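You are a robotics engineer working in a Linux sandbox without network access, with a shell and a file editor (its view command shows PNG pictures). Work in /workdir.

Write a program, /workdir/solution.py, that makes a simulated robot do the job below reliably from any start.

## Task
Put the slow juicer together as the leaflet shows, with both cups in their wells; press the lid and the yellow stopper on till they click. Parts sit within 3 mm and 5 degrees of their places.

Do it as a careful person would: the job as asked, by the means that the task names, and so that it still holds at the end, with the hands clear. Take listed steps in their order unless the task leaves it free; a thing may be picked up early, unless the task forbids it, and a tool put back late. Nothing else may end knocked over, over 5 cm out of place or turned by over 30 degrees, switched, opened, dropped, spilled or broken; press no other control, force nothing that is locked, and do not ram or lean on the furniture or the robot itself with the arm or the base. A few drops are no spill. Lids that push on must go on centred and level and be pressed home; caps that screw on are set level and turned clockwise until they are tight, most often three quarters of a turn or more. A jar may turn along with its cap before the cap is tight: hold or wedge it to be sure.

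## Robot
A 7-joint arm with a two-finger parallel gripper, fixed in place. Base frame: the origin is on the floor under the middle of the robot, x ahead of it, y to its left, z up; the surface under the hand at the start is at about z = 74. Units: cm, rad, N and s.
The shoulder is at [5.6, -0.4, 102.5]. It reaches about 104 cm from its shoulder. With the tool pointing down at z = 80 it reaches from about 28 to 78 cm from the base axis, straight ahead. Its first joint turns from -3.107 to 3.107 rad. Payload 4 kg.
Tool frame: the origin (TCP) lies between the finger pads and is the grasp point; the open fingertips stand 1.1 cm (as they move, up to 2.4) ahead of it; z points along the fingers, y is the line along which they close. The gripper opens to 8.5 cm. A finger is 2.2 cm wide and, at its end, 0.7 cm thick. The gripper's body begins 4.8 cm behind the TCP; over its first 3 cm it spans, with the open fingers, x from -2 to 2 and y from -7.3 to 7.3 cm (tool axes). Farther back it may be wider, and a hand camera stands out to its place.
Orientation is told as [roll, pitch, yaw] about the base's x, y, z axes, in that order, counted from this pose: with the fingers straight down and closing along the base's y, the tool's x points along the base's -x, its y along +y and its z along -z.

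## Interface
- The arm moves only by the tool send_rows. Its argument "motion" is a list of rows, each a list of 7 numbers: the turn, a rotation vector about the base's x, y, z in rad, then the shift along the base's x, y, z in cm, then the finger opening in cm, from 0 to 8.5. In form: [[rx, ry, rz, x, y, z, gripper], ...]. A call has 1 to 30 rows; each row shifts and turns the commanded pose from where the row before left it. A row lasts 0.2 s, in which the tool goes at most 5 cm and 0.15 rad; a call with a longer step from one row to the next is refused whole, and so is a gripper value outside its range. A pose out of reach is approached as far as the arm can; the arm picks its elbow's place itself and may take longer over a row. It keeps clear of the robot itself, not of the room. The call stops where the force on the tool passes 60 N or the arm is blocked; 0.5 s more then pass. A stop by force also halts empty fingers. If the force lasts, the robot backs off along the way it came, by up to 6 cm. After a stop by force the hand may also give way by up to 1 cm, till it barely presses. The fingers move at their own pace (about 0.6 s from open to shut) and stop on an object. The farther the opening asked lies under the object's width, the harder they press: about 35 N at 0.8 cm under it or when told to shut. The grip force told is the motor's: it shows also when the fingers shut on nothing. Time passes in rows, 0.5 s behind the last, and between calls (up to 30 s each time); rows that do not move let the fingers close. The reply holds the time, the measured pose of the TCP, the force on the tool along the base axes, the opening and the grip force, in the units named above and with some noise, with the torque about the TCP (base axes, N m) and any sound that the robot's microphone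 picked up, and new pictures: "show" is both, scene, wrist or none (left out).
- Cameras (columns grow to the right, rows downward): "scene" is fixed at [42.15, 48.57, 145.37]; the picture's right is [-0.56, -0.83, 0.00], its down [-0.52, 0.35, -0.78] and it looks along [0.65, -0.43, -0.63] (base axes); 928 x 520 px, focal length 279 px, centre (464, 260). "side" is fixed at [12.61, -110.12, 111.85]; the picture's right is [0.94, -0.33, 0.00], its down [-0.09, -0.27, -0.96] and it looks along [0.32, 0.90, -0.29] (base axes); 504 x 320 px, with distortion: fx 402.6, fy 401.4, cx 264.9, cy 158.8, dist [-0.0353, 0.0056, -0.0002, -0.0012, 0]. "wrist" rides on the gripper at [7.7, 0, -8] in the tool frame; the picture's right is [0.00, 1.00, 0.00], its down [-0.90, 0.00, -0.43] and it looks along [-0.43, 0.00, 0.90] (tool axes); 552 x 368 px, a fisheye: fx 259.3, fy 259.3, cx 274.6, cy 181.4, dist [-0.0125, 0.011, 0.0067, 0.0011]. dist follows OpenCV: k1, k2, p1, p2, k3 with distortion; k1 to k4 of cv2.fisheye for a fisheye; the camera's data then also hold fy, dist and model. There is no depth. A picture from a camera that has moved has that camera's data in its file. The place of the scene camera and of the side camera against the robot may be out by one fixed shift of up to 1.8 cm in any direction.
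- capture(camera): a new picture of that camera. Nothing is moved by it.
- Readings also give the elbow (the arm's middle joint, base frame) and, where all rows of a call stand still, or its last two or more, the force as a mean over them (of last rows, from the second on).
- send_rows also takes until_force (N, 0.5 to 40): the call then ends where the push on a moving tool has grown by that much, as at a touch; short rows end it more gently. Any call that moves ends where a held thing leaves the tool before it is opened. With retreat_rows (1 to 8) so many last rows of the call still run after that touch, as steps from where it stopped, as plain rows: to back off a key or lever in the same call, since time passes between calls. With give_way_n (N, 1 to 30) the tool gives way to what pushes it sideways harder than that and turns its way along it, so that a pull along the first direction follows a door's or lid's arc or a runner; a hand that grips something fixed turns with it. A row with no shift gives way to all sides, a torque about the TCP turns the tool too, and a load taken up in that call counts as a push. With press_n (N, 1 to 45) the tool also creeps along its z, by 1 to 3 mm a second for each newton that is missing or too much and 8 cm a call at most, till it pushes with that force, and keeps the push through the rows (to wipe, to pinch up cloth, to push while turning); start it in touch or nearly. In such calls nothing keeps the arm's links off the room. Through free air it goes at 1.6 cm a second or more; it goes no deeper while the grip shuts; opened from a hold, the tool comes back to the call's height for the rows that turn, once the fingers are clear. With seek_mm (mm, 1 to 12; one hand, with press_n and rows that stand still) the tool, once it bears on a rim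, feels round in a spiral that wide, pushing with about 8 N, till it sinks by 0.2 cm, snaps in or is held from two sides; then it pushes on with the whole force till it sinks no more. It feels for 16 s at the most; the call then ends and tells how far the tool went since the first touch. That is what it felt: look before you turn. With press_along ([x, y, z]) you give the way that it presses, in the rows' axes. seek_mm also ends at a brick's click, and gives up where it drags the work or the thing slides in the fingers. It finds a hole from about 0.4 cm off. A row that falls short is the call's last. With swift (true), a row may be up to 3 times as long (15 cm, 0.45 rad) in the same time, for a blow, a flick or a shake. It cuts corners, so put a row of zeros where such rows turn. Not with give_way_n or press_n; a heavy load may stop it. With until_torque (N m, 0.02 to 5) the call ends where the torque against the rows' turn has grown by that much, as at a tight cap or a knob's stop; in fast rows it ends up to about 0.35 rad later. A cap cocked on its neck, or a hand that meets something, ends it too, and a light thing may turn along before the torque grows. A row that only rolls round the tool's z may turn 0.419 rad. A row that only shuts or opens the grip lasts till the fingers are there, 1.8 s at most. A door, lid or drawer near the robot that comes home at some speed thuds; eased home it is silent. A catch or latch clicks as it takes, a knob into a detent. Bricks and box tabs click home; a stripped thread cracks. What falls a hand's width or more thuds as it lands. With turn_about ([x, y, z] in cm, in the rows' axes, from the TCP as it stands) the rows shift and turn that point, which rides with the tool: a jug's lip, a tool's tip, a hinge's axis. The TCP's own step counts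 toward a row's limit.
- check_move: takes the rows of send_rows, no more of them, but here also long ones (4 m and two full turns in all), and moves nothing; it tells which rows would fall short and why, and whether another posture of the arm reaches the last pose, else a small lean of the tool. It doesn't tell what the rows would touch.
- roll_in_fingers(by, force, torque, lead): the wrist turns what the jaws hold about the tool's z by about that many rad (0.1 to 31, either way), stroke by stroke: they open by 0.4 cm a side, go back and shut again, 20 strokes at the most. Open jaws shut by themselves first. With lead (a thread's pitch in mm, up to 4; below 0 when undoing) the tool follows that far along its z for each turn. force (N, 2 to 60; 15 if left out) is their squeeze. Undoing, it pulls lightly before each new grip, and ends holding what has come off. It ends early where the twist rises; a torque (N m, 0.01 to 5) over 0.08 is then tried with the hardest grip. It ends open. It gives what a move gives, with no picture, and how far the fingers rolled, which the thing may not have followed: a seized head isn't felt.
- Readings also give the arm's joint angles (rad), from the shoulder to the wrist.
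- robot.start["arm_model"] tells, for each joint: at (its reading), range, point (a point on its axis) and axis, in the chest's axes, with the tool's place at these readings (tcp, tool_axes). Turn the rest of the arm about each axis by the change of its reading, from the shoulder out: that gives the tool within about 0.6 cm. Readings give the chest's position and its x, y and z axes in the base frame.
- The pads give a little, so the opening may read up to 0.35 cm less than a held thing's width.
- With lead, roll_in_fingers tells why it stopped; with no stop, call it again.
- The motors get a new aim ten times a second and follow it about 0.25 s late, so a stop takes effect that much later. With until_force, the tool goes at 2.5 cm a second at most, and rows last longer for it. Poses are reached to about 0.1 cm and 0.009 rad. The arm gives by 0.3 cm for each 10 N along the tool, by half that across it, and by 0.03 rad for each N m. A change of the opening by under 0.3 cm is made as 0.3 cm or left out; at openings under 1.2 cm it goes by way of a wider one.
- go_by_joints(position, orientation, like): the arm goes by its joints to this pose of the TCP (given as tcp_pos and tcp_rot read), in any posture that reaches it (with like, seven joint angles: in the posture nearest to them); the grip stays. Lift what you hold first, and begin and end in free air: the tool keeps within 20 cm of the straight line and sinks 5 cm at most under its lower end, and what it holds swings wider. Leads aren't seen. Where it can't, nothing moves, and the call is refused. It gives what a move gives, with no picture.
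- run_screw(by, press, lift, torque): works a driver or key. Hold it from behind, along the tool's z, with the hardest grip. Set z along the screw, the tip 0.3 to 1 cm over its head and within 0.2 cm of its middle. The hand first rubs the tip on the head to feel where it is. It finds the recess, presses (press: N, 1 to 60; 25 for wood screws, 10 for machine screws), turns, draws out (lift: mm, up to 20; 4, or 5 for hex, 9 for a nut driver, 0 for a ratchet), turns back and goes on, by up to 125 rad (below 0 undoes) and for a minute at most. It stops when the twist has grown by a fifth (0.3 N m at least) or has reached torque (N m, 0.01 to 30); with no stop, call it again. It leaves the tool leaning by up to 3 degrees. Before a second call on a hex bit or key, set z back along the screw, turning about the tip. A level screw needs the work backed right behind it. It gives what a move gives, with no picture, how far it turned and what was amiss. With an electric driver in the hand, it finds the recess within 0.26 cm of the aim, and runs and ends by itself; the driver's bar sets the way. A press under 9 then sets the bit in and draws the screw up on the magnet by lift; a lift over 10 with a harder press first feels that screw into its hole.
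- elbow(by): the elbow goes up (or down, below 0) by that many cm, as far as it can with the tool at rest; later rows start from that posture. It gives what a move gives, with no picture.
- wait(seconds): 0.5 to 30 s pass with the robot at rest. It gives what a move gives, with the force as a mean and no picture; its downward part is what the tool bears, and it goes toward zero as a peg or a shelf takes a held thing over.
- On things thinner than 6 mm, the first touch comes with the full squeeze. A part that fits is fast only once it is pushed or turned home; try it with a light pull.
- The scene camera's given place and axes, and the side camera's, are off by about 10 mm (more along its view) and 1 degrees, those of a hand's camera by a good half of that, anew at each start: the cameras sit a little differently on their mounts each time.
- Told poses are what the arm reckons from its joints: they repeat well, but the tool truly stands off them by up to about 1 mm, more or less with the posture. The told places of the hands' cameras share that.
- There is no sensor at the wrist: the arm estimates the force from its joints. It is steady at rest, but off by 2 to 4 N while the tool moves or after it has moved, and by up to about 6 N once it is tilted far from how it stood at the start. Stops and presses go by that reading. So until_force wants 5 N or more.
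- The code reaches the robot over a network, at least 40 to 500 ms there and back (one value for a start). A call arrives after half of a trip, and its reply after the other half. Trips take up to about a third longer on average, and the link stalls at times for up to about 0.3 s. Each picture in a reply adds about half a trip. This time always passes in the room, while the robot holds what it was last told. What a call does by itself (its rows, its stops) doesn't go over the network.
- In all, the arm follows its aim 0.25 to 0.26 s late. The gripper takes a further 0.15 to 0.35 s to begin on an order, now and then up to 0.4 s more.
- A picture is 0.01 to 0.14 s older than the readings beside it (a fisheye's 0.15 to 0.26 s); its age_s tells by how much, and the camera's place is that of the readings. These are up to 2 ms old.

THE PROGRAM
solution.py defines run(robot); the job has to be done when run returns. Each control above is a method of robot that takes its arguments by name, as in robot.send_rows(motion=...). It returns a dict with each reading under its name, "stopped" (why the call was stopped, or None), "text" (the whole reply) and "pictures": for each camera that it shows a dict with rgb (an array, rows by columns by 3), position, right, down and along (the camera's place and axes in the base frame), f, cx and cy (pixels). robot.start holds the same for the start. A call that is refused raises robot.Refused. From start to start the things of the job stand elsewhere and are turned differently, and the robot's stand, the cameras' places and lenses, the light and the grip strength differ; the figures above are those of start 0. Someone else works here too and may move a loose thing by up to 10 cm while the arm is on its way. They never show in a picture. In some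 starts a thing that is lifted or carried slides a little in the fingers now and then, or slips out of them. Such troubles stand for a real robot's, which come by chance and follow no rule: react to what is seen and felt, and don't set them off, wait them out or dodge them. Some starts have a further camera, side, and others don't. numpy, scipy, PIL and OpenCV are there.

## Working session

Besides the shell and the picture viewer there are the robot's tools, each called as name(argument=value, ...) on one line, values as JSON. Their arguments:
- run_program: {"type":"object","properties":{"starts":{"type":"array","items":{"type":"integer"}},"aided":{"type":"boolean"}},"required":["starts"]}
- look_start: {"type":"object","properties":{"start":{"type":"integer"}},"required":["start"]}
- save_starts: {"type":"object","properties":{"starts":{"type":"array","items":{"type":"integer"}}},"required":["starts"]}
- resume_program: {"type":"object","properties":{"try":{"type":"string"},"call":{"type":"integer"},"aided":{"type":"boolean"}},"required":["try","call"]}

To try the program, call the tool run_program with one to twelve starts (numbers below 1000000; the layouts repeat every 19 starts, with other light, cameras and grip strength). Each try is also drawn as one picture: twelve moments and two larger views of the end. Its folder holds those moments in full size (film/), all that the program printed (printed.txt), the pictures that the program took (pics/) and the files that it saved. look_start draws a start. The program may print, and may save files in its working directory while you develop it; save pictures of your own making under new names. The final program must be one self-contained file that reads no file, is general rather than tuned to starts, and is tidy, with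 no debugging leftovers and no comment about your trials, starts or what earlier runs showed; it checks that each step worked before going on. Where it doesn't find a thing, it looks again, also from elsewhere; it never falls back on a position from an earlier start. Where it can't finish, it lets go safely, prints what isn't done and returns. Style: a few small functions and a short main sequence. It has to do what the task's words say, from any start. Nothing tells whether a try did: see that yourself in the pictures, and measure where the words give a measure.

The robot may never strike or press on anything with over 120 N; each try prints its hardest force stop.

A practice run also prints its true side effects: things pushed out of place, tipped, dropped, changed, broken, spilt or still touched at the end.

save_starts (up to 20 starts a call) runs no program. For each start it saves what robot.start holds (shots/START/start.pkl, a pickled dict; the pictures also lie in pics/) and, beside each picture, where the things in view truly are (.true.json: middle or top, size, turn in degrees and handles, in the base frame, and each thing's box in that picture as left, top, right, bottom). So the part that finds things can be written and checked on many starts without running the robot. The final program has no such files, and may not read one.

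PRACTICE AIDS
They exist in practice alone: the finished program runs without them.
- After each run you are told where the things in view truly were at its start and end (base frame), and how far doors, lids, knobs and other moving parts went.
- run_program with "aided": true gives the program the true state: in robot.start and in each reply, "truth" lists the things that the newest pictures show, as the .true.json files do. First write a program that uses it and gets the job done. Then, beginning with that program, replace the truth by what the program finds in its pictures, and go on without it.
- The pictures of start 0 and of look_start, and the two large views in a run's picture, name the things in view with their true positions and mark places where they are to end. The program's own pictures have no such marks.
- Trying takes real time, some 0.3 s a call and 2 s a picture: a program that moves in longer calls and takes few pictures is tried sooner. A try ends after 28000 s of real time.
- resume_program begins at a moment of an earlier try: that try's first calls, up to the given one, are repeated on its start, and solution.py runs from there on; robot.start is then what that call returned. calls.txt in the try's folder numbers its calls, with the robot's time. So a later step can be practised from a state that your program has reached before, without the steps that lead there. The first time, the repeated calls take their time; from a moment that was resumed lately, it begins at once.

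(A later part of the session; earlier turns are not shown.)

```bash
cd /workdir; cat > solution.py <<'E'
import pickle
import numpy as np
from scipy.spatial.transform import Rotation
SHOULDER=np.array([6.,0,102.5])
DOWN=np.diag([-1.,1,-1,1])
def frame(shift=(0,0,0),turn=(0,0,0)):
    T=np.eye(4); T[:3,:3]=Rotation.from_rotvec(turn).as_matrix(); T[:3,3]=shift; return T
def rotvec(T): return Rotation.from_matrix(T[:3,:3]).as_rotvec()
def wrap(a): return (a+np.pi)%(2*np.pi)-np.pi
def azimuth(p): return np.arctan2(p[1],p[0]-6)
def swivel(T): return wrap(np.arctan2(-T[0,1],T[1,1])-azimuth(T[:3,3])-np.pi)
def stretch(T): return np.linalg.norm(T[:3,3]-31*T[:3,2]-SHOULDER)
def viewpoint(point,distance,swiv,tilt):
    az=azimuth(point)
    T=frame(turn=(0,0,np.pi+swiv))@frame(turn=(0,tilt,0))@DOWN@frame(np.array([-7.7,0,8])-distance*np.array([-.225,0,.974]))
    for lean in np.arange(0,1,.05):
        P=frame(point,(0,0,az))@frame(turn=(0,-lean,0))@T
        if stretch(P)<71: break
    return P
class Arm:
    def __init__(s,robot):
        s.robot=robot; s.opening=8.5; s.read(robot.start); s.aim=s.pose; s.shots=[]
    def read(s,o):
        s.reply=o; s.pose=frame(o['tcp_pos'],Rotation.from_euler('xyz',o['tcp_rot']).as_rotvec())@DOWN
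    def go(s,*poses,step=4.5,**kw):
        rows=[]
        for T in poses:
            d=np.r_[rotvec(T@np.linalg.inv(s.aim)),T[:3,3]-s.aim[:3,3]]
            n=int(max(np.linalg.norm(d[:3])/.145,np.linalg.norm(d[3:])/step))+1
            rows+=[[*map(float,d/n),s.opening]]*n; s.aim=T
        for i in range(0,len(rows),30):
            s.read(s.robot.send_rows(motion=rows[i:i+30],**kw))
        o=s.reply; print(len(rows),o['t'],np.round(s.pose[:3,3]-s.aim[:3,3],2),np.round(o['joint angles'],2),o['stopped'],round(stretch(s.pose),1))
    def travel(s,B):
        A=s.aim; ends=[]
        for T in (A,B):
            yaw=swivel(T)+azimuth(T[:3,3])+np.pi
            ends.append(np.r_[azimuth(T[:3,3]),np.hypot(T[0,3]-6,T[1,3]),T[2,3],swivel(T),rotvec(frame(turn=(0,0,-yaw))@T@DOWN)])
        n=int(max(np.linalg.norm(B[:3,3]-A[:3,3])/4,abs(ends[0][3]-ends[1][3]+ends[0][0]-ends[1][0])/.13))+2
        s.go(*[frame((6+r*np.cos(a),r*np.sin(a),z),(0,0,a+w+np.pi))@frame(turn=t)@DOWN for a,r,z,w,*t in np.linspace(*ends,n)[1:]])
    def snap(s,tag):
        o=s.robot.capture(camera='wrist'); s.shots.append(dict(tag=tag,pic=o['pictures']['wrist'],T=s.pose,w=s.reply['gripper_width'],truth=o.get('truth')))
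def run(robot):
    a=Arm(robot); print(robot.start['tcp_pos'],robot.start['tcp_rot'],robot.start['joint angles'])
    def sv(az):
        return frame((6,0,0),(0,0,np.radians(az)))@frame((42,0,123),(0,0,np.pi))@frame(turn=(0,.52,0))@DOWN@frame((-7.7,0,8))
    T=sv(10); a.read(robot.go_by_joints(position=T[:3,3].tolist(),orientation=Rotation.from_matrix((T@DOWN)[:3,:3]).as_euler('xyz').tolist(),like=[-.2,0,0,1.7,0,.9,0])); a.aim=T
    print(a.reply['text'])
    for az in (-50,-20,10,40,70):
        a.travel(sv(az)); a.snap('survey')
    m=[t for s in a.shots for t in s['truth'] if t['name']=='juicer motor'][0]; c=np.r_[m['centre'][:2],80]
    for d,sw,t in ((32,0,.5),(27,1.7,0.),(21,.8,.4),(27,-.8,-.15),(27,-1.7,.55)):
        a.travel(viewpoint(c,d,sw,t)); a.snap('motor')
    pickle.dump(a.shots,open('shots.pkl','wb'))
E
```

```text
(no output)
```

run_program(starts=[19,20,21,22,23,24,25,26,27,28], aided=true)

```text
start 19: the program ran to its end; ended at 40 s after 21 calls; force stops 0; side effects: none; picture: runs/009_start19/film.png
truly, at the start (base frame, cm): juicer motor middle [49.9, -23.8, 80.9], turned 45.0 degrees; juice cup middle [31.7, -64.7, 78.4], turned -87.0 degrees; pulp cup middle [40.6, 26.9, 78.0], turned -128.0 degrees; juicer bowl middle [53.8, 8.6, 77.4], turned -90.0 degrees; seal ring middle [39.3, -44.9, 74.9], turned -87.0 degrees; wiper frame middle [40.8, -0.7, 77.3], turned -90.0 degrees; strainer middle [51.3, -45.4, 77.8], turned 69.0 degrees; auger middle [39.7, -53.8, 78.1], turned -87.0 degrees; hopper middle [42.3, 13.3, 76.2], turned -90.0 degrees; pusher middle [31.2, -53.2, 78.5], turned -87.0 degrees; juicer lid middle [51.0, -60.8, 78.3], turned -87.0 degrees; spout stopper middle [30.8, -45.2, 75.4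], turned -87.0 degrees; teal draining tray middle [44.8, 6.3, 74.6], turned -90.0 degrees
truly, at the end (base frame, cm): juicer motor middle [49.9, -23.8, 80.9], turned 45.0 degrees; juice cup middle [31.7, -64.7, 78.4], turned -87.0 degrees; pulp cup middle [40.6, 26.9, 78.0], turned -128.0 degrees; juicer bowl middle [53.8, 8.6, 77.4], turned -90.0 degrees; seal ring middle [39.3, -44.9, 74.9], turned -87.0 degrees; wiper frame middle [40.8, -0.7, 77.3], turned -90.0 degrees; strainer middle [51.3, -45.4, 77.8], turned 69.0 degrees; auger middle [39.7, -53.8, 78.1], turned -87.0 degrees; hopper middle [42.3, 13.3, 76.2], turned -90.0 degrees; pusher middle [31.2, -53.2, 78.5], turned -87.0 degrees; juicer lid middle [51.0, -60.8, 78.3], turned -87.0 degrees; spout stopper middle [30.8, -45.2, 75.4], turned -87.0 degrees; juicer leaflet middle [76.8, -27.8, 87.3], turned -93.0 degrees; teal draining tray middle [44.8, 6.3, 74.6], turned -90.0 degrees
[41.46, -8.8, 109.14] [0.0, 0.002, 0.0] [0.269, 0.133, 0.602, 1.588, -0.075, 1.445, -2.803]
t: 9.1
tcp_pos: [44.68, 6.8, 112.21]
tcp_rot: [-0.003, 0.518, -2.967]
contact_force: [-0.9, -0.7, -2.3]
wrist_torque: [0.1, -0.33, -0.11]
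gripper_width: 8.52
gripper_force: 0.1
joint angles: [-0.007, -0.168, -0.138, 1.892, -0.059, 0.899, 0.065]
elbow: [-1.1, -0.5, 143.98]
chest position: [0.0, -0.01, 102.49]
chest axes: [[1.0, 0.0, 0.0], [0.0, 1.0, 0.0], [0.0, 0.0, 1.0]]
10 11.7 [-0.06 -0.04  0.01] [-0.52 -0.19  0.29  1.9   0.1   0.9  -0.1 ] None 43.7
6 13.9 [-0.02  0.08  0.01] [-0.28 -0.18  0.06  1.9   0.02  0.89 -0.02] None 43.6
6 16.0 [-0.03  0.07  0.02] [-0.04 -0.17 -0.17  1.89 -0.06  0.9   0.06] None 43.8
6 18.1 [-0.03  0.04 -0.  ] [ 0.2  -0.18 -0.4   1.88 -0.13  0.9   0.14] None 43.7
6 20.4 [-0.05  0.01 -0.02] [ 0.44 -0.2  -0.6   1.88 -0.23  0.92  0.25] None 43.8
16 25.2 [ 0.06  0.02 -0.  ] [-0.34 -0.07  0.16  2.22  0.02  0.48 -0.02] None 34.1
14 30.0 [-0.07  0.03  0.04] [-0.46  0.5   0.12  1.4  -0.06  1.24  1.78] None 56.8
7 32.2 [-0.08 -0.08 -0.04] [-0.78  0.41  0.12  1.95 -0.64  0.74  1.66] None 42.3
13 35.7 [-0.07 -0.    0.03] [-0.13  0.7   0.88  1.26 -0.58  1.56 -0.32] None 60.3
14 39.4 [-0.1  -0.06 -0.03] [ 0.46  1.07  1.3   1.15 -0.46  1.57 -1.6 ] None 62.6

start 20: the program ran to its end; ended at 33 s after 21 calls; force stops 0; side effects: none; picture: runs/009_start20/film.png
truly, at the start (base frame, cm): juicer motor middle [46.7, 34.3, 80.9], turned 63.0 degrees; juice cup middle [66.5, -4.2, 78.4], turned -43.0 degrees; pulp cup middle [0.5, 62.8, 78.0], turned -175.0 degrees; juicer bowl middle [27.2, 61.2, 77.4], turned -41.0 degrees; seal ring middle [58.0, 15.3, 74.9], turned -43.0 degrees; wiper frame middle [24.1, 41.6, 77.3], turned -125.0 degrees; strainer middle [67.0, 24.4, 77.8], turned 75.0 degrees; auger middle [64.6, 9.2, 78.1], turned -43.0 degrees; hopper middle [16.1, 55.6, 76.2], turned -41.0 degrees; pusher middle [58.1, 3.7, 78.5], turned -43.0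 degrees; juicer lid middle [77.6, 12.1, 78.3], turned -43.0 degrees; spout stopper middle [52.2, 9.1, 75.4], turned -43.0 degrees; teal draining tray middle [23.0, 52.9, 74.6], turned -41.0 degrees
truly, at the end (base frame, cm): juicer motor middle [46.7, 34.3, 80.9], turned 63.0 degrees; juice cup middle [66.5, -4.2, 78.4], turned -43.0 degrees; pulp cup middle [0.5, 62.8, 78.0], turned -175.0 degrees; juicer bowl middle [27.2, 61.2, 77.4], turned -41.0 degrees; seal ring middle [58.0, 15.3, 74.9], turned -43.0 degrees; wiper frame middle [24.1, 41.6, 77.3], turned -125.0 degrees; strainer middle [67.0, 24.4, 77.8], turned 75.0 degrees; auger middle [64.6, 9.2, 78.1], turned -43.0 degrees; hopper middle [16.1, 55.6, 76.2], turned -41.0 degrees; pusher middle [58.1, 3.7, 78.5], turned -43.0 degrees; juicer lid middle [77.6, 12.1, 78.3], turned -43.0 degrees; spout stopper middle [52.2, 9.1, 75.4], turned -43.0 degrees; teal draining tray middle [23.0, 52.9, 74.6], turned -41.0 degrees; juicer leaflet middle [67.1, 53.9, 87.3], turned -46.0 degrees
[18.55, 37.6, 111.56] [0.002, 0.0, 0.0] [1.213, 0.197, -0.04, 1.414, 0.007, 1.531, 1.888]
t: 6.0
tcp_pos: [44.72, 6.82, 112.26]
tcp_rot: [0.003, 0.517, -2.966]
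contact_force: [0.2, -0.6, 0.6]
wrist_torque: [-0.09, -0.03, 0.0]
gripper_width: 8.5
gripper_force: 0.1
joint angles: [-0.016, -0.166, -0.152, 1.888, -0.051, 0.902, 0.058]
elbow: [-1.11, -0.38, 144.01]
chest position: [0.02, -0.0, 102.47]
chest axes: [[1.0, 0.0, 0.0], [0.0, 1.0, 0.0], [0.0, 0.0, 1.0]]
10 8.7 [-0.08 -0.06 -0.02] [-0.48 -0.19  0.32  1.91  0.12  0.9  -0.12] None 43.7
6 10.7 [0.03 0.02 0.02] [-0.24 -0.18  0.09  1.9   0.04  0.9  -0.04] None 43.8
6 12.8 [-0.02  0.05 -0.  ] [ 0.   -0.17 -0.14  1.89 -0.04  0.9   0.04] None 43.8
6 14.8 [-0.03  0.02 -0.02] [ 0.19 -0.18 -0.4   1.89 -0.14  0.9   0.15] None 43.7
6 16.7 [ 0.   -0.    0.03] [ 0.43 -0.21 -0.61  1.88 -0.25  0.92  0.26] None 43.7
7 19.0 [-0.01  0.02  0.01] [ 0.21  0.03 -0.5   2.13  0.02  0.48 -0.02] None 36.5
14 22.6 [ 0.03  0.03 -0.01] [ 0.3   0.69 -0.72  1.23  0.44  1.37  1.42] None 59.9
7 24.8 [-0.01  0.    0.01] [-0.13  0.58 -0.7   1.83  0.03  0.64  1.02] None 45.0
13 28.2 [ 0.01 -0.02  0.05] [ 0.6   0.69 -0.06  1.08 -0.07  1.48 -0.73] None 63.2
14 32.6 [0.02 0.02 0.01] [ 1.28  0.89  0.35  0.96  0.22  1.57 -2.05] None 65.5

start 21: the program ran to its end; ended at 41 s after 21 calls; force stops 0; side effects: none; picture: runs/009_start21/film.png
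truly, at the start (base frame, cm): juicer motor middle [58.4, 24.7, 80.9], turned -130.0 degrees; juice cup middle [74.5, -13.2, 78.4], turned -44.0 degrees; pulp cup middle [9.8, 48.2, 78.0], turned 117.0 degrees; juicer bowl middle [39.0, 51.2, 77.4], turned -45.0 degrees; seal ring middle [66.5, 6.5, 74.9], turned -44.0 degrees; wiper frame middle [35.7, 32.5, 77.3], turned 85.0 degrees; strainer middle [75.2, 13.9, 77.8], turned 141.0 degrees; auger middle [72.9, 0.2, 78.1], turned -44.0 degrees; hopper middle [27.6, 46.4, 76.2], turned -45.0 degrees; pusher middle [66.2, -5.2, 78.5], turned -44.0 degrees; juicer lid middle [86.0, 2.8, 78.3], turned -44.0 degrees; spout stopper middle [60.5, 0.4, 75.4], turned -44.0 degrees; teal draining tray middle [34.3, 43.2, 74.6], turned -45.0 degrees
truly, at the end (base frame, cm): juicer motor middle [49.1, 24.3, 80.9], turned -139.0 degrees; juice cup middle [74.5, -13.2, 78.4], turned -44.0 degrees; pulp cup middle [9.8, 48.2, 78.0], turned 117.0 degrees; juicer bowl middle [39.0, 51.2, 77.4], turned -45.0 degrees; seal ring middle [66.5, 6.5, 74.9], turned -44.0 degrees; wiper frame middle [35.7, 32.5, 77.3], turned 85.0 degrees; strainer middle [75.2, 13.9, 77.8], turned 141.0 degrees; auger middle [72.9, 0.2, 78.1], turned -44.0 degrees; hopper middle [27.6, 46.4, 76.2], turned -45.0 degrees; pusher middle [66.2, -5.2, 78.5], turned -44.0 degrees; juicer lid middle [86.0, 2.8, 78.3], turned -44.0 degrees; spout stopper middle [60.5, 0.4, 75.4], turned -44.0 degrees; juicer leaflet middle [75.6, 43.6, 87.3], turned -43.0 degrees; teal draining tray middle [34.3, 43.2, 74.6], turned -45.0 degrees; blue draining tray middle [75.7, 1.7, 74.6], turned -44.0 degrees
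[33.39, 31.58, 109.93] [0.0, 0.0, 0.0] [0.883, 0.251, 0.042, 1.395, -0.01, 1.496, 2.299]
t: 7.3
tcp_pos: [44.67, 6.79, 112.24]
tcp_rot: [0.0, 0.516, -2.962]
contact_force: [0.6, 1.5, -0.2]
wrist_torque: [-0.15, 0.03, -0.42]
gripper_width: 8.53
gripper_force: 0.1
joint angles: [-0.03, -0.168, -0.155, 1.888, -0.063, 0.902, 0.075]
elbow: [-1.1, -0.31, 143.89]
chest position: [-0.0, 0.01, 102.48]
chest axes: [[1.0, 0.0, 0.0], [0.0, 1.0, 0.0], [0.0, 0.0, 1.0]]
10 10.8 [ 0.01  0.02 -0.03] [-0.49 -0.19  0.31  1.91  0.11  0.9  -0.1 ] None 43.6
6 13.2 [0.04 0.09 0.01] [-0.25 -0.17  0.08  1.9   0.03  0.9  -0.02] None 43.8
6 15.7 [0.06 0.07 0.01] [-0.01 -0.17 -0.14  1.89 -0.06  0.9   0.06] None 43.8
6 18.8 [ 0.05  0.   -0.02] [ 0.23 -0.17 -0.37  1.88 -0.14  0.91  0.15] None 43.8
6 21.2 [-0.03 -0.06 -0.02] [ 0.42 -0.2  -0.62  1.88 -0.24  0.92  0.25] None 43.7
9 25.3 [-0.08  0.04  0.05] [ 0.11  0.14 -0.36  2.01  0.12  0.5  -0.11] None 40.1
14 29.4 [-0.05 -0.01 -0.05] [ 0.12  0.79 -0.69  1.02  0.47  1.46  1.45] None 64.0
7 32.0 [ 0.01 -0.01 -0.03] [-0.3   0.65 -0.68  1.68  0.09  0.7   0.95] None 49.2
13 35.8 [-0.03  0.01  0.05] [ 0.35  0.82 -0.05  0.82 -0.07  1.61 -0.74] None 67.6
14 40.4 [ 0.04  0.01 -0.06] [ 0.96  1.03  0.38  0.67  0.18  1.71 -1.97] None 69.7

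start 22: the program ran to its end; ended at 37 s after 21 calls; force stops 0; side effects: none; picture: runs/009_start22/film.png
truly, at the start (base frame, cm): juicer motor middle [51.3, 18.8, 80.9], turned -113.0 degrees; juice cup middle [71.7, -16.7, 78.4], turned -46.0 degrees; pulp cup middle [14.0, 39.4, 78.4], turned -45.0 degrees; juicer bowl middle [33.5, 49.0, 77.4], turned -45.0 degrees; seal ring middle [64.3, 3.2, 74.9], turned -46.0 degrees; wiper frame middle [31.6, 31.5, 77.3], turned -59.0 degrees; strainer middle [71.0, 10.1, 77.8], turned 140.0 degrees; auger middle [70.5, -3.3, 78.1], turned -46.0 degrees; hopper middle [22.1, 44.1, 76.2], turned -45.0 degrees; pusher middle [63.7, -8.4, 78.5], turned -46.0 degrees; juicer lid middle [83.7, -1.0, 78.3], turned -46.0 degrees; spout stopper middle [58.2, -2.7, 75.4], turned -46.0 degrees; teal draining tray middle [28.8, 40.9, 74.6], turned -45.0 degrees
truly, at the end (base frame, cm): juicer motor middle [51.3, 18.8, 80.9], turned -113.0 degrees; juice cup middle [71.7, -16.7, 78.4], turned -46.0 degrees; pulp cup middle [14.0, 39.4, 78.4], turned -45.0 degrees; juicer bowl middle [33.5, 49.0, 77.4], turned -45.0 degrees; seal ring middle [64.3, 3.2, 74.9], turned -46.0 degrees; wiper frame middle [31.6, 31.5, 77.3], turned -59.0 degrees; strainer middle [71.0, 10.1, 77.8], turned 140.0 degrees; auger middle [70.5, -3.3, 78.1], turned -46.0 degrees; hopper middle [22.1, 44.1, 76.2], turned -45.0 degrees; pusher middle [63.7, -8.4, 78.5], turned -46.0 degrees; juicer lid middle [83.7, -1.0, 78.3], turned -46.0 degrees; spout stopper middle [58.2, -2.7, 75.4], turned -46.0 degrees; juicer leaflet middle [73.1, 42.2, 87.3], turned -40.0 degrees; teal draining tray middle [28.8, 40.9, 74.6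], turned -45.0 degrees; blue draining tray middle [73.4, -1.9, 74.6], turned -46.0 degrees
[22.99, 39.79, 103.16] [0.001, 0.0, 0.002] [1.143, 0.314, -0.028, 1.525, 0.01, 1.302, 1.97]
t: 6.3
tcp_pos: [44.71, 6.8, 112.25]
tcp_rot: [-0.002, 0.52, -2.969]
contact_force: [-1.1, 1.6, -4.2]
wrist_torque: [-0.32, -0.15, -0.24]
gripper_width: 8.53
gripper_force: 0.1
joint angles: [-0.026, -0.169, -0.155, 1.892, -0.061, 0.897, 0.066]
elbow: [-1.19, -0.4, 143.91]
chest position: [0.0, 0.02, 102.48]
chest axes: [[1.0, 0.0, 0.0], [0.0, 1.0, 0.0], [0.0, 0.0, 1.0]]
10 9.7 [ 0.01  0.03 -0.05] [-0.48 -0.19  0.31  1.91  0.11  0.9  -0.11] None 43.6
6 12.6 [-0.01 -0.05 -0.02] [-0.25 -0.17  0.08  1.9   0.04  0.9  -0.03] None 43.8
6 14.8 [-0.04  0.02 -0.03] [-0.01 -0.17 -0.14  1.9  -0.06  0.9   0.06] None 43.6
6 17.8 [ 0.06  0.02 -0.03] [ 0.23 -0.18 -0.36  1.89 -0.14  0.9   0.15] None 43.6
6 19.9 [-0.08 -0.   -0.01] [ 0.47 -0.2  -0.59  1.88 -0.22  0.92  0.24] None 43.8
9 23.4 [0.02 0.11 0.09] [ 0.1  -0.08 -0.26  2.23 -0.08  0.5   0.09] None 33.6
14 27.2 [ 0.06  0.14 -0.01] [ 0.21  0.5  -0.25  1.42  0.13  1.24  1.63] None 56.1
7 29.6 [ 0.01  0.02 -0.  ] [-0.18  0.41 -0.25  1.97 -0.44  0.65  1.48] None 41.4
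13 33.1 [0.06 0.05 0.05] [ 0.62  0.61  0.55  1.28 -0.38  1.46 -0.47] None 59.5
14 37.0 [-0.02  0.03 -0.05] [ 1.29  0.92  0.97  1.18 -0.19  1.49 -1.78] None 62.0

start 23: the program ran to its end; ended at 38 s after 21 calls; force stops 0; side effects: none; picture: runs/009_start23/film.png
truly, at the start (base frame, cm): juicer motor middle [42.4, -23.0, 80.9], turned -175.0 degrees; juice cup middle [33.1, -60.5, 78.4], turned -92.0 degrees; pulp cup middle [45.3, 29.1, 78.0], turned -119.0 degrees; juicer bowl middle [53.8, 8.6, 77.4], turned -90.0 degrees; seal ring middle [42.3, -41.3, 74.9], turned -92.0 degrees; wiper frame middle [40.8, -0.7, 77.3], turned -90.0 degrees; strainer middle [55.0, -45.6, 77.8], turned 81.0 degrees; auger middle [42.0, -50.3, 78.1], turned -92.0 degrees; hopper middle [42.3, 13.3, 76.2], turned -90.0 degrees; pusher middle [33.5, -49.0, 78.5], turned -92.0 degrees; juicer lid middle [52.7, -58.2, 78.3], turned -92.0 degrees; spout stopper middle [33.8, -41.0, 75.4], turned -92.0 degrees; juicer leaflet middle [75.9, -20.4, 87.3], turned -85.0 degrees; blue draining tray middle [44.9, -51.4, 74.6], turned -92.0 degrees; teal draining tray middle [44.8, 6.3, 74.6], turned -90.0 degrees
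truly, at the end (base frame, cm): juicer motor middle [42.4, -23.0, 80.9], turned -175.0 degrees; juice cup middle [33.1, -60.5, 78.4], turned -92.0 degrees; pulp cup middle [45.3, 29.1, 78.0], turned -119.0 degrees; juicer bowl middle [53.8, 8.6, 77.4], turned -90.0 degrees; seal ring middle [42.3, -41.3, 74.9], turned -92.0 degrees; wiper frame middle [40.8, -0.7, 77.3], turned -90.0 degrees; strainer middle [55.0, -45.6, 77.8], turned 81.0 degrees; auger middle [42.0, -50.3, 78.1], turned -92.0 degrees; hopper middle [42.3, 13.3, 76.2], turned -90.0 degrees; pusher middle [33.5, -49.0, 78.5], turned -92.0 degrees; juicer lid middle [52.7, -58.2, 78.3], turned -92.0 degrees; spout stopper middle [33.8, -41.0, 75.4], turned -92.0 degrees; juicer leaflet middle [75.9, -20.4, 87.3], turned -85.0 degrees; teal draining tray middle [44.8, 6.3, 74.6], turned -90.0 degrees; blue draining tray middle [44.9, -51.4, 74.6], turned -92.0 degrees
[48.25, -24.98, 103.27] [0.0, 0.0, 0.0] [-0.168, 0.483, 0.609, 1.335, -0.272, 1.407, -2.375]
t: 7.8
tcp_pos: [44.73, 6.84, 112.22]
tcp_rot: [0.0, 0.52, -2.969]
contact_force: [0.1, 0.3, -0.4]
wrist_torque: [-0.13, -0.2, -0.17]
gripper_width: 8.53
gripper_force: 0.1
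joint angles: [-0.033, -0.168, -0.162, 1.892, -0.059, 0.897, 0.063]
elbow: [-1.09, -0.29, 143.9]
chest position: [0.01, 0.01, 102.49]
chest axes: [[1.0, 0.0, 0.0], [0.0, 1.0, 0.0], [0.0, 0.0, 1.0]]
10 10.7 [-0.01  0.01  0.01] [-0.49 -0.19  0.31  1.9   0.11  0.9  -0.1 ] None 43.7
6 12.9 [-0.02  0.05 -0.06] [-0.25 -0.18  0.08  1.9   0.02  0.89 -0.02] None 43.6
6 15.0 [-0.03 -0.    0.03] [-0.01 -0.17 -0.16  1.89 -0.04  0.9   0.04] None 43.7
6 17.1 [-0.05  0.05  0.01] [ 0.22 -0.18 -0.38  1.89 -0.13  0.9   0.14] None 43.7
6 19.4 [-0.07  0.02  0.06] [ 0.42 -0.2  -0.62  1.88 -0.25  0.92  0.26] None 43.8
19 24.0 [ 0.   -0.04  0.04] [-0.42 -0.26  0.12  2.36  0.07  0.54 -0.07] None 29.8
14 27.9 [ 0.07 -0.04 -0.05] [-0.26  0.37  0.48  1.64 -0.18  1.18  1.91] None 51.1
7 30.3 [ 0.02  0.03 -0.02] [-0.58  0.31  0.54  2.16 -0.82  0.79  1.94] None 36.4
13 33.9 [-0.06 -0.02  0.  ] [ 0.05  0.69  1.25  1.53 -0.67  1.56 -0.12] None 54.3
14 37.6 [-0.02 -0.01 -0.  ] [ 0.61  1.19  1.66  1.42 -0.66  1.6  -1.36] None 56.9

start 24: the program ran to its end; ended at 45 s after 21 calls; force stops 0; side effects: none; picture: runs/009_start24/film.png
truly, at the start (base frame, cm): juicer motor middle [35.9, -24.5, 80.9], turned 19.0 degrees; juice cup middle [30.5, -68.2, 78.4], turned -89.0 degrees; pulp cup middle [35.2, 23.6, 78.0], turned -3.0 degrees; juicer bowl middle [50.6, 8.9, 77.4], turned -87.0 degrees; seal ring middle [38.8, -48.6, 74.9], turned -89.0 degrees; wiper frame middle [36.4, -1.5, 77.3], turned -15.0 degrees; strainer middle [50.8, -48.6, 77.8], turned 23.0 degrees; auger middle [38.9, -57.6, 78.1], turned -89.0 degrees; hopper middle [33.7, 13.1, 76.2], turned 81.0 degrees; pusher middle [30.4, -56.7, 78.5], turned -89.0 degrees; juicer lid middle [50.0,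 -65.0, 78.3], turned -89.0 degrees; spout stopper middle [30.3, -48.7, 75.4], turned -89.0 degrees; blue draining tray middle [41.9, -58.6, 74.6], turned -89.0 degrees
truly, at the end (base frame, cm): juicer motor middle [35.9, -24.5, 80.9], turned 19.0 degrees; juice cup middle [30.5, -68.2, 78.4], turned -89.0 degrees; pulp cup middle [35.2, 23.6, 78.0], turned -3.0 degrees; juicer bowl middle [50.6, 8.9, 77.4], turned -87.0 degrees; seal ring middle [38.8, -48.6, 74.9], turned -89.0 degrees; wiper frame middle [36.4, -1.5, 77.3], turned -15.0 degrees; strainer middle [50.8, -48.6, 77.8], turned 23.0 degrees; auger middle [38.9, -57.6, 78.1], turned -89.0 degrees; hopper middle [33.7, 13.1, 76.2], turned 81.0 degrees; pusher middle [30.4, -56.7, 78.5], turned -89.0 degrees; juicer lid middle [50.0, -65.0, 78.3], turned -89.0 degrees; spout stopper middle [30.3, -48.7, 75.4], turned -89.0 degrees; teal draining tray middle [41.7, 6.1, 74.6], turned -87.0 degrees; juicer leaflet middle [71.8, -25.4, 87.3], turned -91.0 degrees
[22.95, -37.15, 105.25] [0.002, 0.0, 0.0] [-1.143, 0.246, 0.005, 1.552, -0.002, 1.346, -1.993]
t: 6.9
tcp_pos: [44.67, 6.89, 112.24]
tcp_rot: [0.001, 0.52, -2.965]
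contact_force: [1.3, 0.4, 0.8]
wrist_torque: [-0.1, 0.18, 0.08]
gripper_width: 8.51
gripper_force: 0.0
joint angles: [-0.07, -0.169, -0.194, 1.89, -0.068, 0.899, 0.072]
elbow: [-1.2, 0.01, 143.91]
chest position: [-0.0, -0.01, 102.5]
chest axes: [[1.0, 0.0, 0.0], [0.0, 1.0, 0.0], [0.0, 0.0, 1.0]]
10 10.1 [-0.05  0.04 -0.06] [-0.52 -0.19  0.28  1.9   0.1   0.9  -0.1 ] None 43.7
6 13.0 [ 0.02  0.1  -0.01] [-0.28 -0.17  0.05  1.9   0.02  0.9  -0.02] None 43.8
6 15.9 [0.   0.08 0.05] [-0.04 -0.17 -0.18  1.88 -0.06  0.9   0.06] None 43.9
6 18.8 [-0.03  0.   -0.01] [ 0.2  -0.18 -0.4   1.88 -0.14  0.91  0.15] None 43.8
6 21.7 [-0.05  0.01  0.01] [ 0.44 -0.2  -0.6   1.88 -0.24  0.92  0.26] None 43.8
21 27.6 [-0.07  0.1   0.01] [-0.47 -0.4   0.13  2.43  0.15  0.61 -0.18] None 27.6
14 32.1 [0.04 0.09 0.07] [-0.04  0.33  0.92  1.79 -0.28  1.16  2.06] None 47.3
7 35.2 [-0.04 -0.01  0.04] [-0.42  0.3   0.97  2.28 -0.89  0.88  2.14] None 33.0
13 39.6 [0.01 0.04 0.05] [ 0.07  0.79  1.58  1.68 -0.78  1.65  0.1 ] None 50.4
14 44.1 [ 0.01  0.06 -0.03] [ 0.55  1.38  1.96  1.57 -0.83  1.76 -1.13] None 53.4

start 25: the program ran to its end; ended at 36 s after 21 calls; force stops 0; side effects: none; picture: runs/009_start25/film.png
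truly, at the start (base frame, cm): juicer motor middle [48.0, 27.0, 80.9], turned 80.0 degrees; juice cup middle [70.1, -14.1, 78.4], turned -41.0 degrees; pulp cup middle [0.0, 52.0, 78.0], turned -36.0 degrees; juicer bowl middle [28.4, 54.7, 77.4], turned -45.0 degrees; seal ring middle [60.9, 5.1, 74.9], turned -41.0 degrees; wiper frame middle [22.5, 35.9, 77.3], turned 26.0 degrees; strainer middle [71.4, 12.6, 77.8], turned -41.0 degrees; auger middle [67.7, -0.8, 78.1], turned -41.0 degrees; hopper middle [17.0, 49.9, 76.2], turned -45.0 degrees; pusher middle [61.4, -6.6, 78.5], turned -41.0 degrees; juicer lid middle [81.7, 2.5, 78.3], turned -35.0 degrees; spout stopper middle [55.4, -1.3, 75.4], turned -41.0 degrees; teal draining tray middle [23.7, 46.7, 74.6], turned -45.0 degrees; juicer leaflet middle [69.7, 45.4, 87.3], turned -52.0 degrees
truly, at the end (base frame, cm): juicer motor middle [48.0, 27.0, 80.9], turned 80.0 degrees; juice cup middle [70.1, -14.1, 78.4], turned -41.0 degrees; pulp cup middle [0.0, 52.0, 78.0], turned -36.0 degrees; juicer bowl middle [28.4, 54.7, 77.4], turned -45.0 degrees; seal ring middle [60.9, 5.1, 74.9], turned -41.0 degrees; wiper frame middle [22.5, 35.9, 77.3], turned 26.0 degrees; strainer middle [71.4, 12.6, 77.8], turned -41.0 degrees; auger middle [67.7, -0.8, 78.1], turned -41.0 degrees; hopper middle [17.0, 49.9, 76.2], turned -45.0 degrees; pusher middle [61.4, -6.6, 78.5], turned -41.0 degrees; juicer lid middle [81.7, 2.5, 78.3], turned -35.0 degrees; spout stopper middle [55.4, -1.3, 75.4], turned -41.0 degrees; juicer leaflet middle [69.7, 45.4, 87.3], turned -52.0 degrees; teal draining tray middle [23.7, 46.7, 74.6], turned -45.0 degrees
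[36.2, 31.64, 108.73] [0.0, 0.0, 0.0] [0.815, 0.3, 0.012, 1.367, -0.003, 1.475, 2.34]
t: 7.3
tcp_pos: [44.64, 6.82, 112.28]
tcp_rot: [0.0, 0.524, -2.965]
contact_force: [0.6, 1.1, -2.3]
wrist_torque: [-0.2, -0.21, 0.09]
gripper_width: 8.51
gripper_force: 0.1
joint angles: [-0.031, -0.173, -0.159, 1.894, -0.063, 0.895, 0.07]
elbow: [-1.3, -0.3, 143.9]
chest position: [-0.0, 0.01, 102.48]
chest axes: [[1.0, 0.0, 0.0], [0.0, 1.0, 0.0], [0.0, 0.0, 1.0]]
10 10.6 [ 0.01 -0.01 -0.  ] [-0.49 -0.19  0.31  1.91  0.11  0.9  -0.11] None 43.7
6 13.3 [-0.   -0.04  0.02] [-0.25 -0.17  0.09  1.9   0.02  0.9  -0.02] None 43.8
6 15.2 [-0.02 -0.01 -0.01] [-0.01 -0.17 -0.14  1.9  -0.06  0.89  0.06] None 43.6
6 17.1 [-0.06  0.02  0.05] [ 0.22 -0.18 -0.37  1.88 -0.14  0.91  0.14] None 43.8
6 19.7 [ 0.05  0.05 -0.04] [ 0.42 -0.2  -0.61  1.88 -0.25  0.92  0.26] None 43.8
7 22.6 [-0.01  0.08  0.1 ] [ 0.13 -0.06 -0.41  2.2  -0.08  0.5   0.08] None 34.3
14 26.9 [0.04 0.02 0.03] [ 0.29  0.55 -0.41  1.37  0.22  1.27  1.55] None 57.1
7 29.0 [ 0.01 -0.02  0.05] [-0.11  0.45 -0.42  1.94 -0.31  0.63  1.35] None 42.2
13 32.4 [-0.01  0.02  0.06] [ 0.71  0.62  0.4   1.24 -0.31  1.46 -0.53] None 60.4
14 35.9 [-0.05 -0.01  0.02] [ 1.4   0.89  0.82  1.14 -0.08  1.49 -1.87] None 62.6

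start 26: the program ran to its end; ended at 36 s after 21 calls; force stops 0; side effects: none; picture: runs/009_start26/film.png
truly, at the start (base frame, cm): juicer motor middle [46.8, -13.5, 80.9], turned 3.0 degrees; juice cup middle [31.9, -47.1, 78.4], turned -93.0 degrees; pulp cup middle [32.6, 44.4, 78.0], turned 128.0 degrees; juicer bowl middle [53.8, 23.6, 77.4], turned -90.0 degrees; seal ring middle [41.3, -28.0, 74.9], turned -93.0 degrees; wiper frame middle [40.8, 14.3, 77.3], turned -90.0 degrees; strainer middle [50.6, -29.7, 77.8], turned -175.0 degrees; auger middle [40.9, -37.0, 78.1], turned -93.0 degrees; hopper middle [36.5, 27.6, 76.2], turned -30.0 degrees; pusher middle [32.4, -35.6, 78.5], turned -93.0 degrees; juicer lid middle [51.5, -45.0, 78.3], turned -93.0 degrees; spout stopper middle [32.8, -27.6, 75.4], turned -93.0 degrees; juicer leaflet middle [76.7, -8.4, 87.3], turned -87.0 degrees
truly, at the end (base frame, cm): juicer motor middle [46.8, -13.5, 80.9], turned 3.0 degrees; juice cup middle [31.9, -47.1, 78.4], turned -93.0 degrees; pulp cup middle [32.6, 44.4, 78.0], turned 128.0 degrees; juicer bowl middle [53.8, 23.6, 77.4], turned -90.0 degrees; seal ring middle [41.3, -28.0, 74.9], turned -93.0 degrees; wiper frame middle [40.8, 14.3, 77.3], turned -90.0 degrees; strainer middle [50.6, -29.7, 77.8], turned -175.0 degrees; auger middle [40.9, -37.0, 78.1], turned -93.0 degrees; hopper middle [36.5, 27.6, 76.2], turned -30.0 degrees; pusher middle [32.4, -35.6, 78.5], turned -93.0 degrees; juicer lid middle [51.5, -45.0, 78.3], turned -93.0 degrees; spout stopper middle [32.8, -27.6, 75.4], turned -93.0 degrees; juicer leaflet middle [76.7, -8.4, 87.3], turned -87.0 degrees; teal draining tray middle [44.8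, 21.3, 74.6], turned -90.0 degrees; blue draining tray middle [43.8, -38.1, 74.6], turned -93.0 degrees
[45.48, -6.88, 111.74] [0.0, 0.0, 0.0] [0.105, 0.208, 0.361, 1.405, -0.073, 1.543, -2.889]
t: 9.3
tcp_pos: [44.66, 6.83, 112.22]
tcp_rot: [-0.002, 0.522, -2.969]
contact_force: [-0.3, 0.4, 0.1]
wrist_torque: [-0.14, -0.29, 0.11]
gripper_width: 8.52
gripper_force: 0.0
joint angles: [-0.037, -0.171, -0.164, 1.895, -0.063, 0.895, 0.066]
elbow: [-1.29, -0.3, 143.9]
chest position: [0.01, -0.01, 102.49]
chest axes: [[1.0, 0.0, 0.0], [0.0, 1.0, 0.0], [0.0, 0.0, 1.0]]
10 11.8 [-0.04 -0.02  0.03] [-0.49 -0.19  0.31  1.91  0.1   0.9  -0.1 ] None 43.7
6 13.8 [-0.    0.1  -0.03] [-0.26 -0.17  0.08  1.9   0.02  0.9  -0.03] None 43.7
6 15.7 [0.02 0.07 0.03] [-0.02 -0.17 -0.16  1.89 -0.04  0.9   0.05] None 43.8
6 17.5 [-0.07  0.05 -0.01] [ 0.22 -0.18 -0.38  1.89 -0.14  0.9   0.14] None 43.6
6 19.4 [-0.01 -0.01 -0.  ] [ 0.41 -0.2  -0.63  1.88 -0.24  0.92  0.26] None 43.8
17 23.4 [-0.04  0.07  0.02] [-0.22 -0.26  0.09  2.36  0.05  0.54 -0.05] None 29.8
14 27.1 [ 0.02 -0.01 -0.02] [-0.04  0.37  0.44  1.65 -0.17  1.17  1.91] None 51.0
7 29.1 [-0.02  0.03  0.03] [-0.36  0.31  0.51  2.16 -0.81  0.78  1.94] None 36.3
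13 32.5 [-0.02  0.05 -0.01] [ 0.29  0.67  1.22  1.53 -0.66  1.54 -0.14] None 54.2
14 36.0 [ 0.04 -0.01 -0.05] [ 0.85  1.17  1.62  1.42 -0.64  1.58 -1.38] None 56.9

start 27: the program ran to its end; ended at 36 s after 21 calls; force stops 0; side effects: none; picture: runs/009_start27/film.png
truly, at the start (base frame, cm): juicer motor middle [59.1, 25.2, 80.9], turned -141.0 degrees; juice cup middle [75.7, -14.4, 78.4], turned -54.0 degrees; pulp cup middle [21.8, 59.1, 78.0], turned -58.0 degrees; juicer bowl middle [39.0, 51.2, 77.4], turned -45.0 degrees; seal ring middle [71.0, 6.3, 74.9], turned -54.0 degrees; wiper frame middle [34.8, 34.2, 77.3], turned 58.0 degrees; strainer middle [82.8, 11.3, 77.8], turned -54.0 degrees; auger middle [76.3, -0.9, 78.1], turned -54.0 degrees; hopper middle [25.2, 44.6, 76.2], turned 89.0 degrees; pusher middle [68.9, -5.2, 78.5], turned -54.0 degrees; juicer lid middle [89.6, -0.5, 78.3], turned -54.0 degrees; spout stopper middle [64.1, 1.3, 75.4], turned -54.0 degrees; teal draining tray middle [34.3, 43.2, 74.6], turned -45.0 degrees
truly, at the end (base frame, cm): juicer motor middle [59.1, 25.2, 80.9], turned -141.0 degrees; juice cup middle [75.7, -14.4, 78.4], turned -54.0 degrees; pulp cup middle [21.8, 59.1, 78.0], turned -58.0 degrees; juicer bowl middle [39.0, 51.2, 77.4], turned -45.0 degrees; seal ring middle [71.0, 6.3, 74.9], turned -54.0 degrees; wiper frame middle [34.8, 34.2, 77.3], turned 58.0 degrees; strainer middle [82.8, 11.3, 77.8], turned -54.0 degrees; auger middle [76.3, -0.9, 78.1], turned -54.0 degrees; hopper middle [25.2, 44.6, 76.2], turned 89.0 degrees; pusher middle [68.9, -5.2, 78.5], turned -54.0 degrees; juicer lid middle [89.6, -0.5, 78.3], turned -54.0 degrees; spout stopper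 middle [64.1, 1.3, 75.4], turned -54.0 degrees; juicer leaflet middle [78.4, 44.3, 87.3], turned -46.0 degrees; teal draining tray middle [34.3, 43.2, 74.6], turned -45.0 degrees
[37.37, 31.5, 106.41] [0.0, 0.0, 0.001] [0.792, 0.323, 0.01, 1.407, -0.003, 1.412, 2.361]
t: 7.4
tcp_pos: [44.71, 6.77, 112.29]
tcp_rot: [-0.005, 0.517, -2.971]
contact_force: [0.1, 0.0, 1.1]
wrist_torque: [0.01, 0.18, 0.07]
gripper_width: 8.51
gripper_force: 0.0
joint angles: [-0.037, -0.168, -0.161, 1.887, -0.068, 0.904, 0.073]
elbow: [-1.09, -0.28, 144.01]
chest position: [0.0, -0.02, 102.47]
chest axes: [[1.0, 0.0, 0.0], [0.0, 1.0, 0.0], [0.0, 0.0, 1.0]]
10 10.2 [-0.03  0.02 -0.02] [-0.38 -0.2   0.39  1.91  0.15  0.91 -0.15] None 43.8
6 12.5 [-0.01  0.07 -0.  ] [-0.14 -0.18  0.16  1.9   0.06  0.9  -0.06] None 43.8
6 14.7 [-0.02  0.1   0.02] [ 0.09 -0.17 -0.08  1.89 -0.01  0.9   0.01] None 43.9
6 16.8 [-0.04  0.04 -0.04] [ 0.32 -0.17 -0.3   1.89 -0.1   0.9   0.11] None 43.7
6 18.9 [-0.03  0.02 -0.02] [ 0.55 -0.19 -0.52  1.88 -0.19  0.92  0.2 ] None 43.8
9 21.9 [-0.03  0.01 -0.02] [ 0.22  0.15 -0.25  1.99  0.09  0.5  -0.08] None 40.7
14 25.6 [ 0.03  0.02 -0.14] [ 0.16  0.8  -0.61  0.98  0.43  1.47  1.48] None 64.8
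7 27.9 [-0.1   0.01 -0.04] [-0.25  0.65 -0.61  1.66  0.02  0.71  1.  ] None 49.8
13 31.6 [-0.06 -0.01 -0.02] [ 0.38  0.85  0.01  0.77 -0.11  1.64 -0.73] None 68.3
14 35.3 [-0.03  0.04 -0.  ] [ 0.97  1.05  0.44  0.62  0.13  1.72 -1.94] None 70.2

start 28: the program ran to its end; ended at 41 s after 21 calls; force stops 0; side effects: none; picture: runs/009_start28/film.png
truly, at the start (base frame, cm): juicer motor middle [53.4, -24.0, 80.9], turned -96.0 degrees; juice cup middle [34.9, -67.6, 78.4], turned -82.0 degrees; pulp cup middle [33.8, 23.9, 78.0], turned 178.0 degrees; juicer bowl middle [53.8, 8.6, 77.4], turned -90.0 degrees; seal ring middle [40.5, -47.1, 74.9], turned -82.0 degrees; wiper frame middle [37.9, -0.2, 77.3], turned -63.0 degrees; strainer middle [55.6, -47.2, 77.8], turned 137.0 degrees; auger middle [41.8, -56.0, 78.1], turned -82.0 degrees; hopper middle [42.3, 13.3, 76.2], turned -90.0 degrees; pusher middle [33.2, -56.3, 78.5], turned -82.0 degrees; juicer lid middle [53.8, -61.8, 78.3], turned -82.0 degrees; spout stopper middle [32.1, -48.3, 75.4], turned -82.0 degrees; teal draining tray middle [44.8, 6.3, 74.6], turned -90.0 degrees
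truly, at the end (base frame, cm): juicer motor middle [53.4, -24.0, 80.9], turned -96.0 degrees; juice cup middle [34.9, -67.6, 78.4], turned -82.0 degrees; pulp cup middle [33.8, 23.9, 78.0], turned 178.0 degrees; juicer bowl middle [53.8, 8.6, 77.4], turned -90.0 degrees; seal ring middle [40.5, -47.1, 74.9], turned -82.0 degrees; wiper frame middle [37.9, -0.2, 77.3], turned -63.0 degrees; strainer middle [55.6, -47.2, 77.8], turned 137.0 degrees; auger middle [41.8, -56.0, 78.1], turned -82.0 degrees; hopper middle [42.3, 13.3, 76.2], turned -90.0 degrees; pusher middle [33.2, -56.3, 78.5], turned -82.0 degrees; juicer lid middle [53.8, -61.8, 78.3], turned -82.0 degrees; spout stopper middle [32.1, -48.3, 75.4], turned -82.0 degrees; juicer leaflet middle [76.6, -23.6, 87.3], turned -94.0 degrees; teal draining tray middle [44.8, 6.3, 74.6], turned -90.0 degrees; sesame sweet dish middle [48.0, -15.0, 55.5], turned -10.0 degrees; cream feast tray middle [54.8, -9.2, 54.1], turned -90.0 degrees
[45.95, -0.93, 109.21] [-0.002, 0.002, 0.002] [-0.853, 0.506, -1.36, 1.445, 0.496, 1.581, 2.672]
t: 8.3
tcp_pos: [44.71, 6.84, 112.2]
tcp_rot: [0.003, 0.52, -2.965]
contact_force: [0.3, 0.8, -0.9]
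wrist_torque: [0.14, 0.0, -0.06]
gripper_width: 8.5
gripper_force: 0.0
joint angles: [-0.065, -0.169, -0.19, 1.892, -0.065, 0.895, 0.07]
elbow: [-1.19, -0.11, 143.9]
chest position: [0.01, -0.0, 102.46]
chest axes: [[1.0, 0.0, 0.0], [0.0, 1.0, 0.0], [0.0, 0.0, 1.0]]
10 11.0 [-0.06  0.02  0.04] [-0.52 -0.19  0.29  1.9   0.1   0.9  -0.09] None 43.8
6 13.3 [ 0.04  0.06 -0.03] [-0.28 -0.17  0.06  1.9   0.02  0.9  -0.02] None 43.7
6 15.6 [-0.01  0.03  0.02] [-0.04 -0.17 -0.17  1.89 -0.06  0.9   0.06] None 43.9
6 18.0 [-0.03 -0.01  0.01] [ 0.2  -0.18 -0.39  1.89 -0.15  0.9   0.16] None 43.7
6 20.4 [-0.1   0.05  0.03] [ 0.44 -0.2  -0.6   1.88 -0.24  0.92  0.26] None 43.7
16 25.4 [ 0.1   0.12 -0.02] [-0.33  0.01  0.14  2.15 -0.01  0.49  0.02] None 36.4
14 30.1 [-0.01  0.05 -0.03] [-0.61  0.59 -0.19  1.26  0.11  1.3   1.66] None 59.7
7 32.7 [-0.06  0.03 -0.05] [-0.96  0.48 -0.2   1.85 -0.43  0.69  1.44] None 44.8
13 36.3 [-0.05  0.11  0.05] [-0.26  0.71  0.58  1.11 -0.44  1.55 -0.48] None 63.1
14 40.1 [-0.03  0.   -0.03] [ 0.34  1.01  0.98  0.98 -0.24  1.58 -1.76] None 65.4
```

```bash
cd /workdir; python3 - <<'E'
s=open('solution.py').read()
s=s.replace("        o=s.reply; print(len(rows),o['t'],np.round(s.pose[:3,3]-s.aim[:3,3],2),np.round(o['joint angles'],2),o['stopped'],round(stretch(s.pose),1))\n","")
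s=s.replace("    print(a.reply['text'])\n","").replace("; print(robot.start['tcp_pos'],robot.start['tcp_rot'],robot.start['joint angles'])","")
s=s.replace("a.travel(viewpoint(c,d,sw,t)); a.snap('motor')","""a.travel(viewpoint(c,d,sw,t))
        if abs(sw)>1:
            o=a.reply; a.read(robot.elbow(by=30)); p=a.reply; print(o['t'],p['t'],o['elbow'],p['elbow'],np.round(p['joint angles'],1),np.round(a.pose[:3,3]-a.aim[:3,3],2),p['stopped'])
        a.snap('motor')""")
open('solution.py','w').write(s)
E
```

```text
(no output)
```

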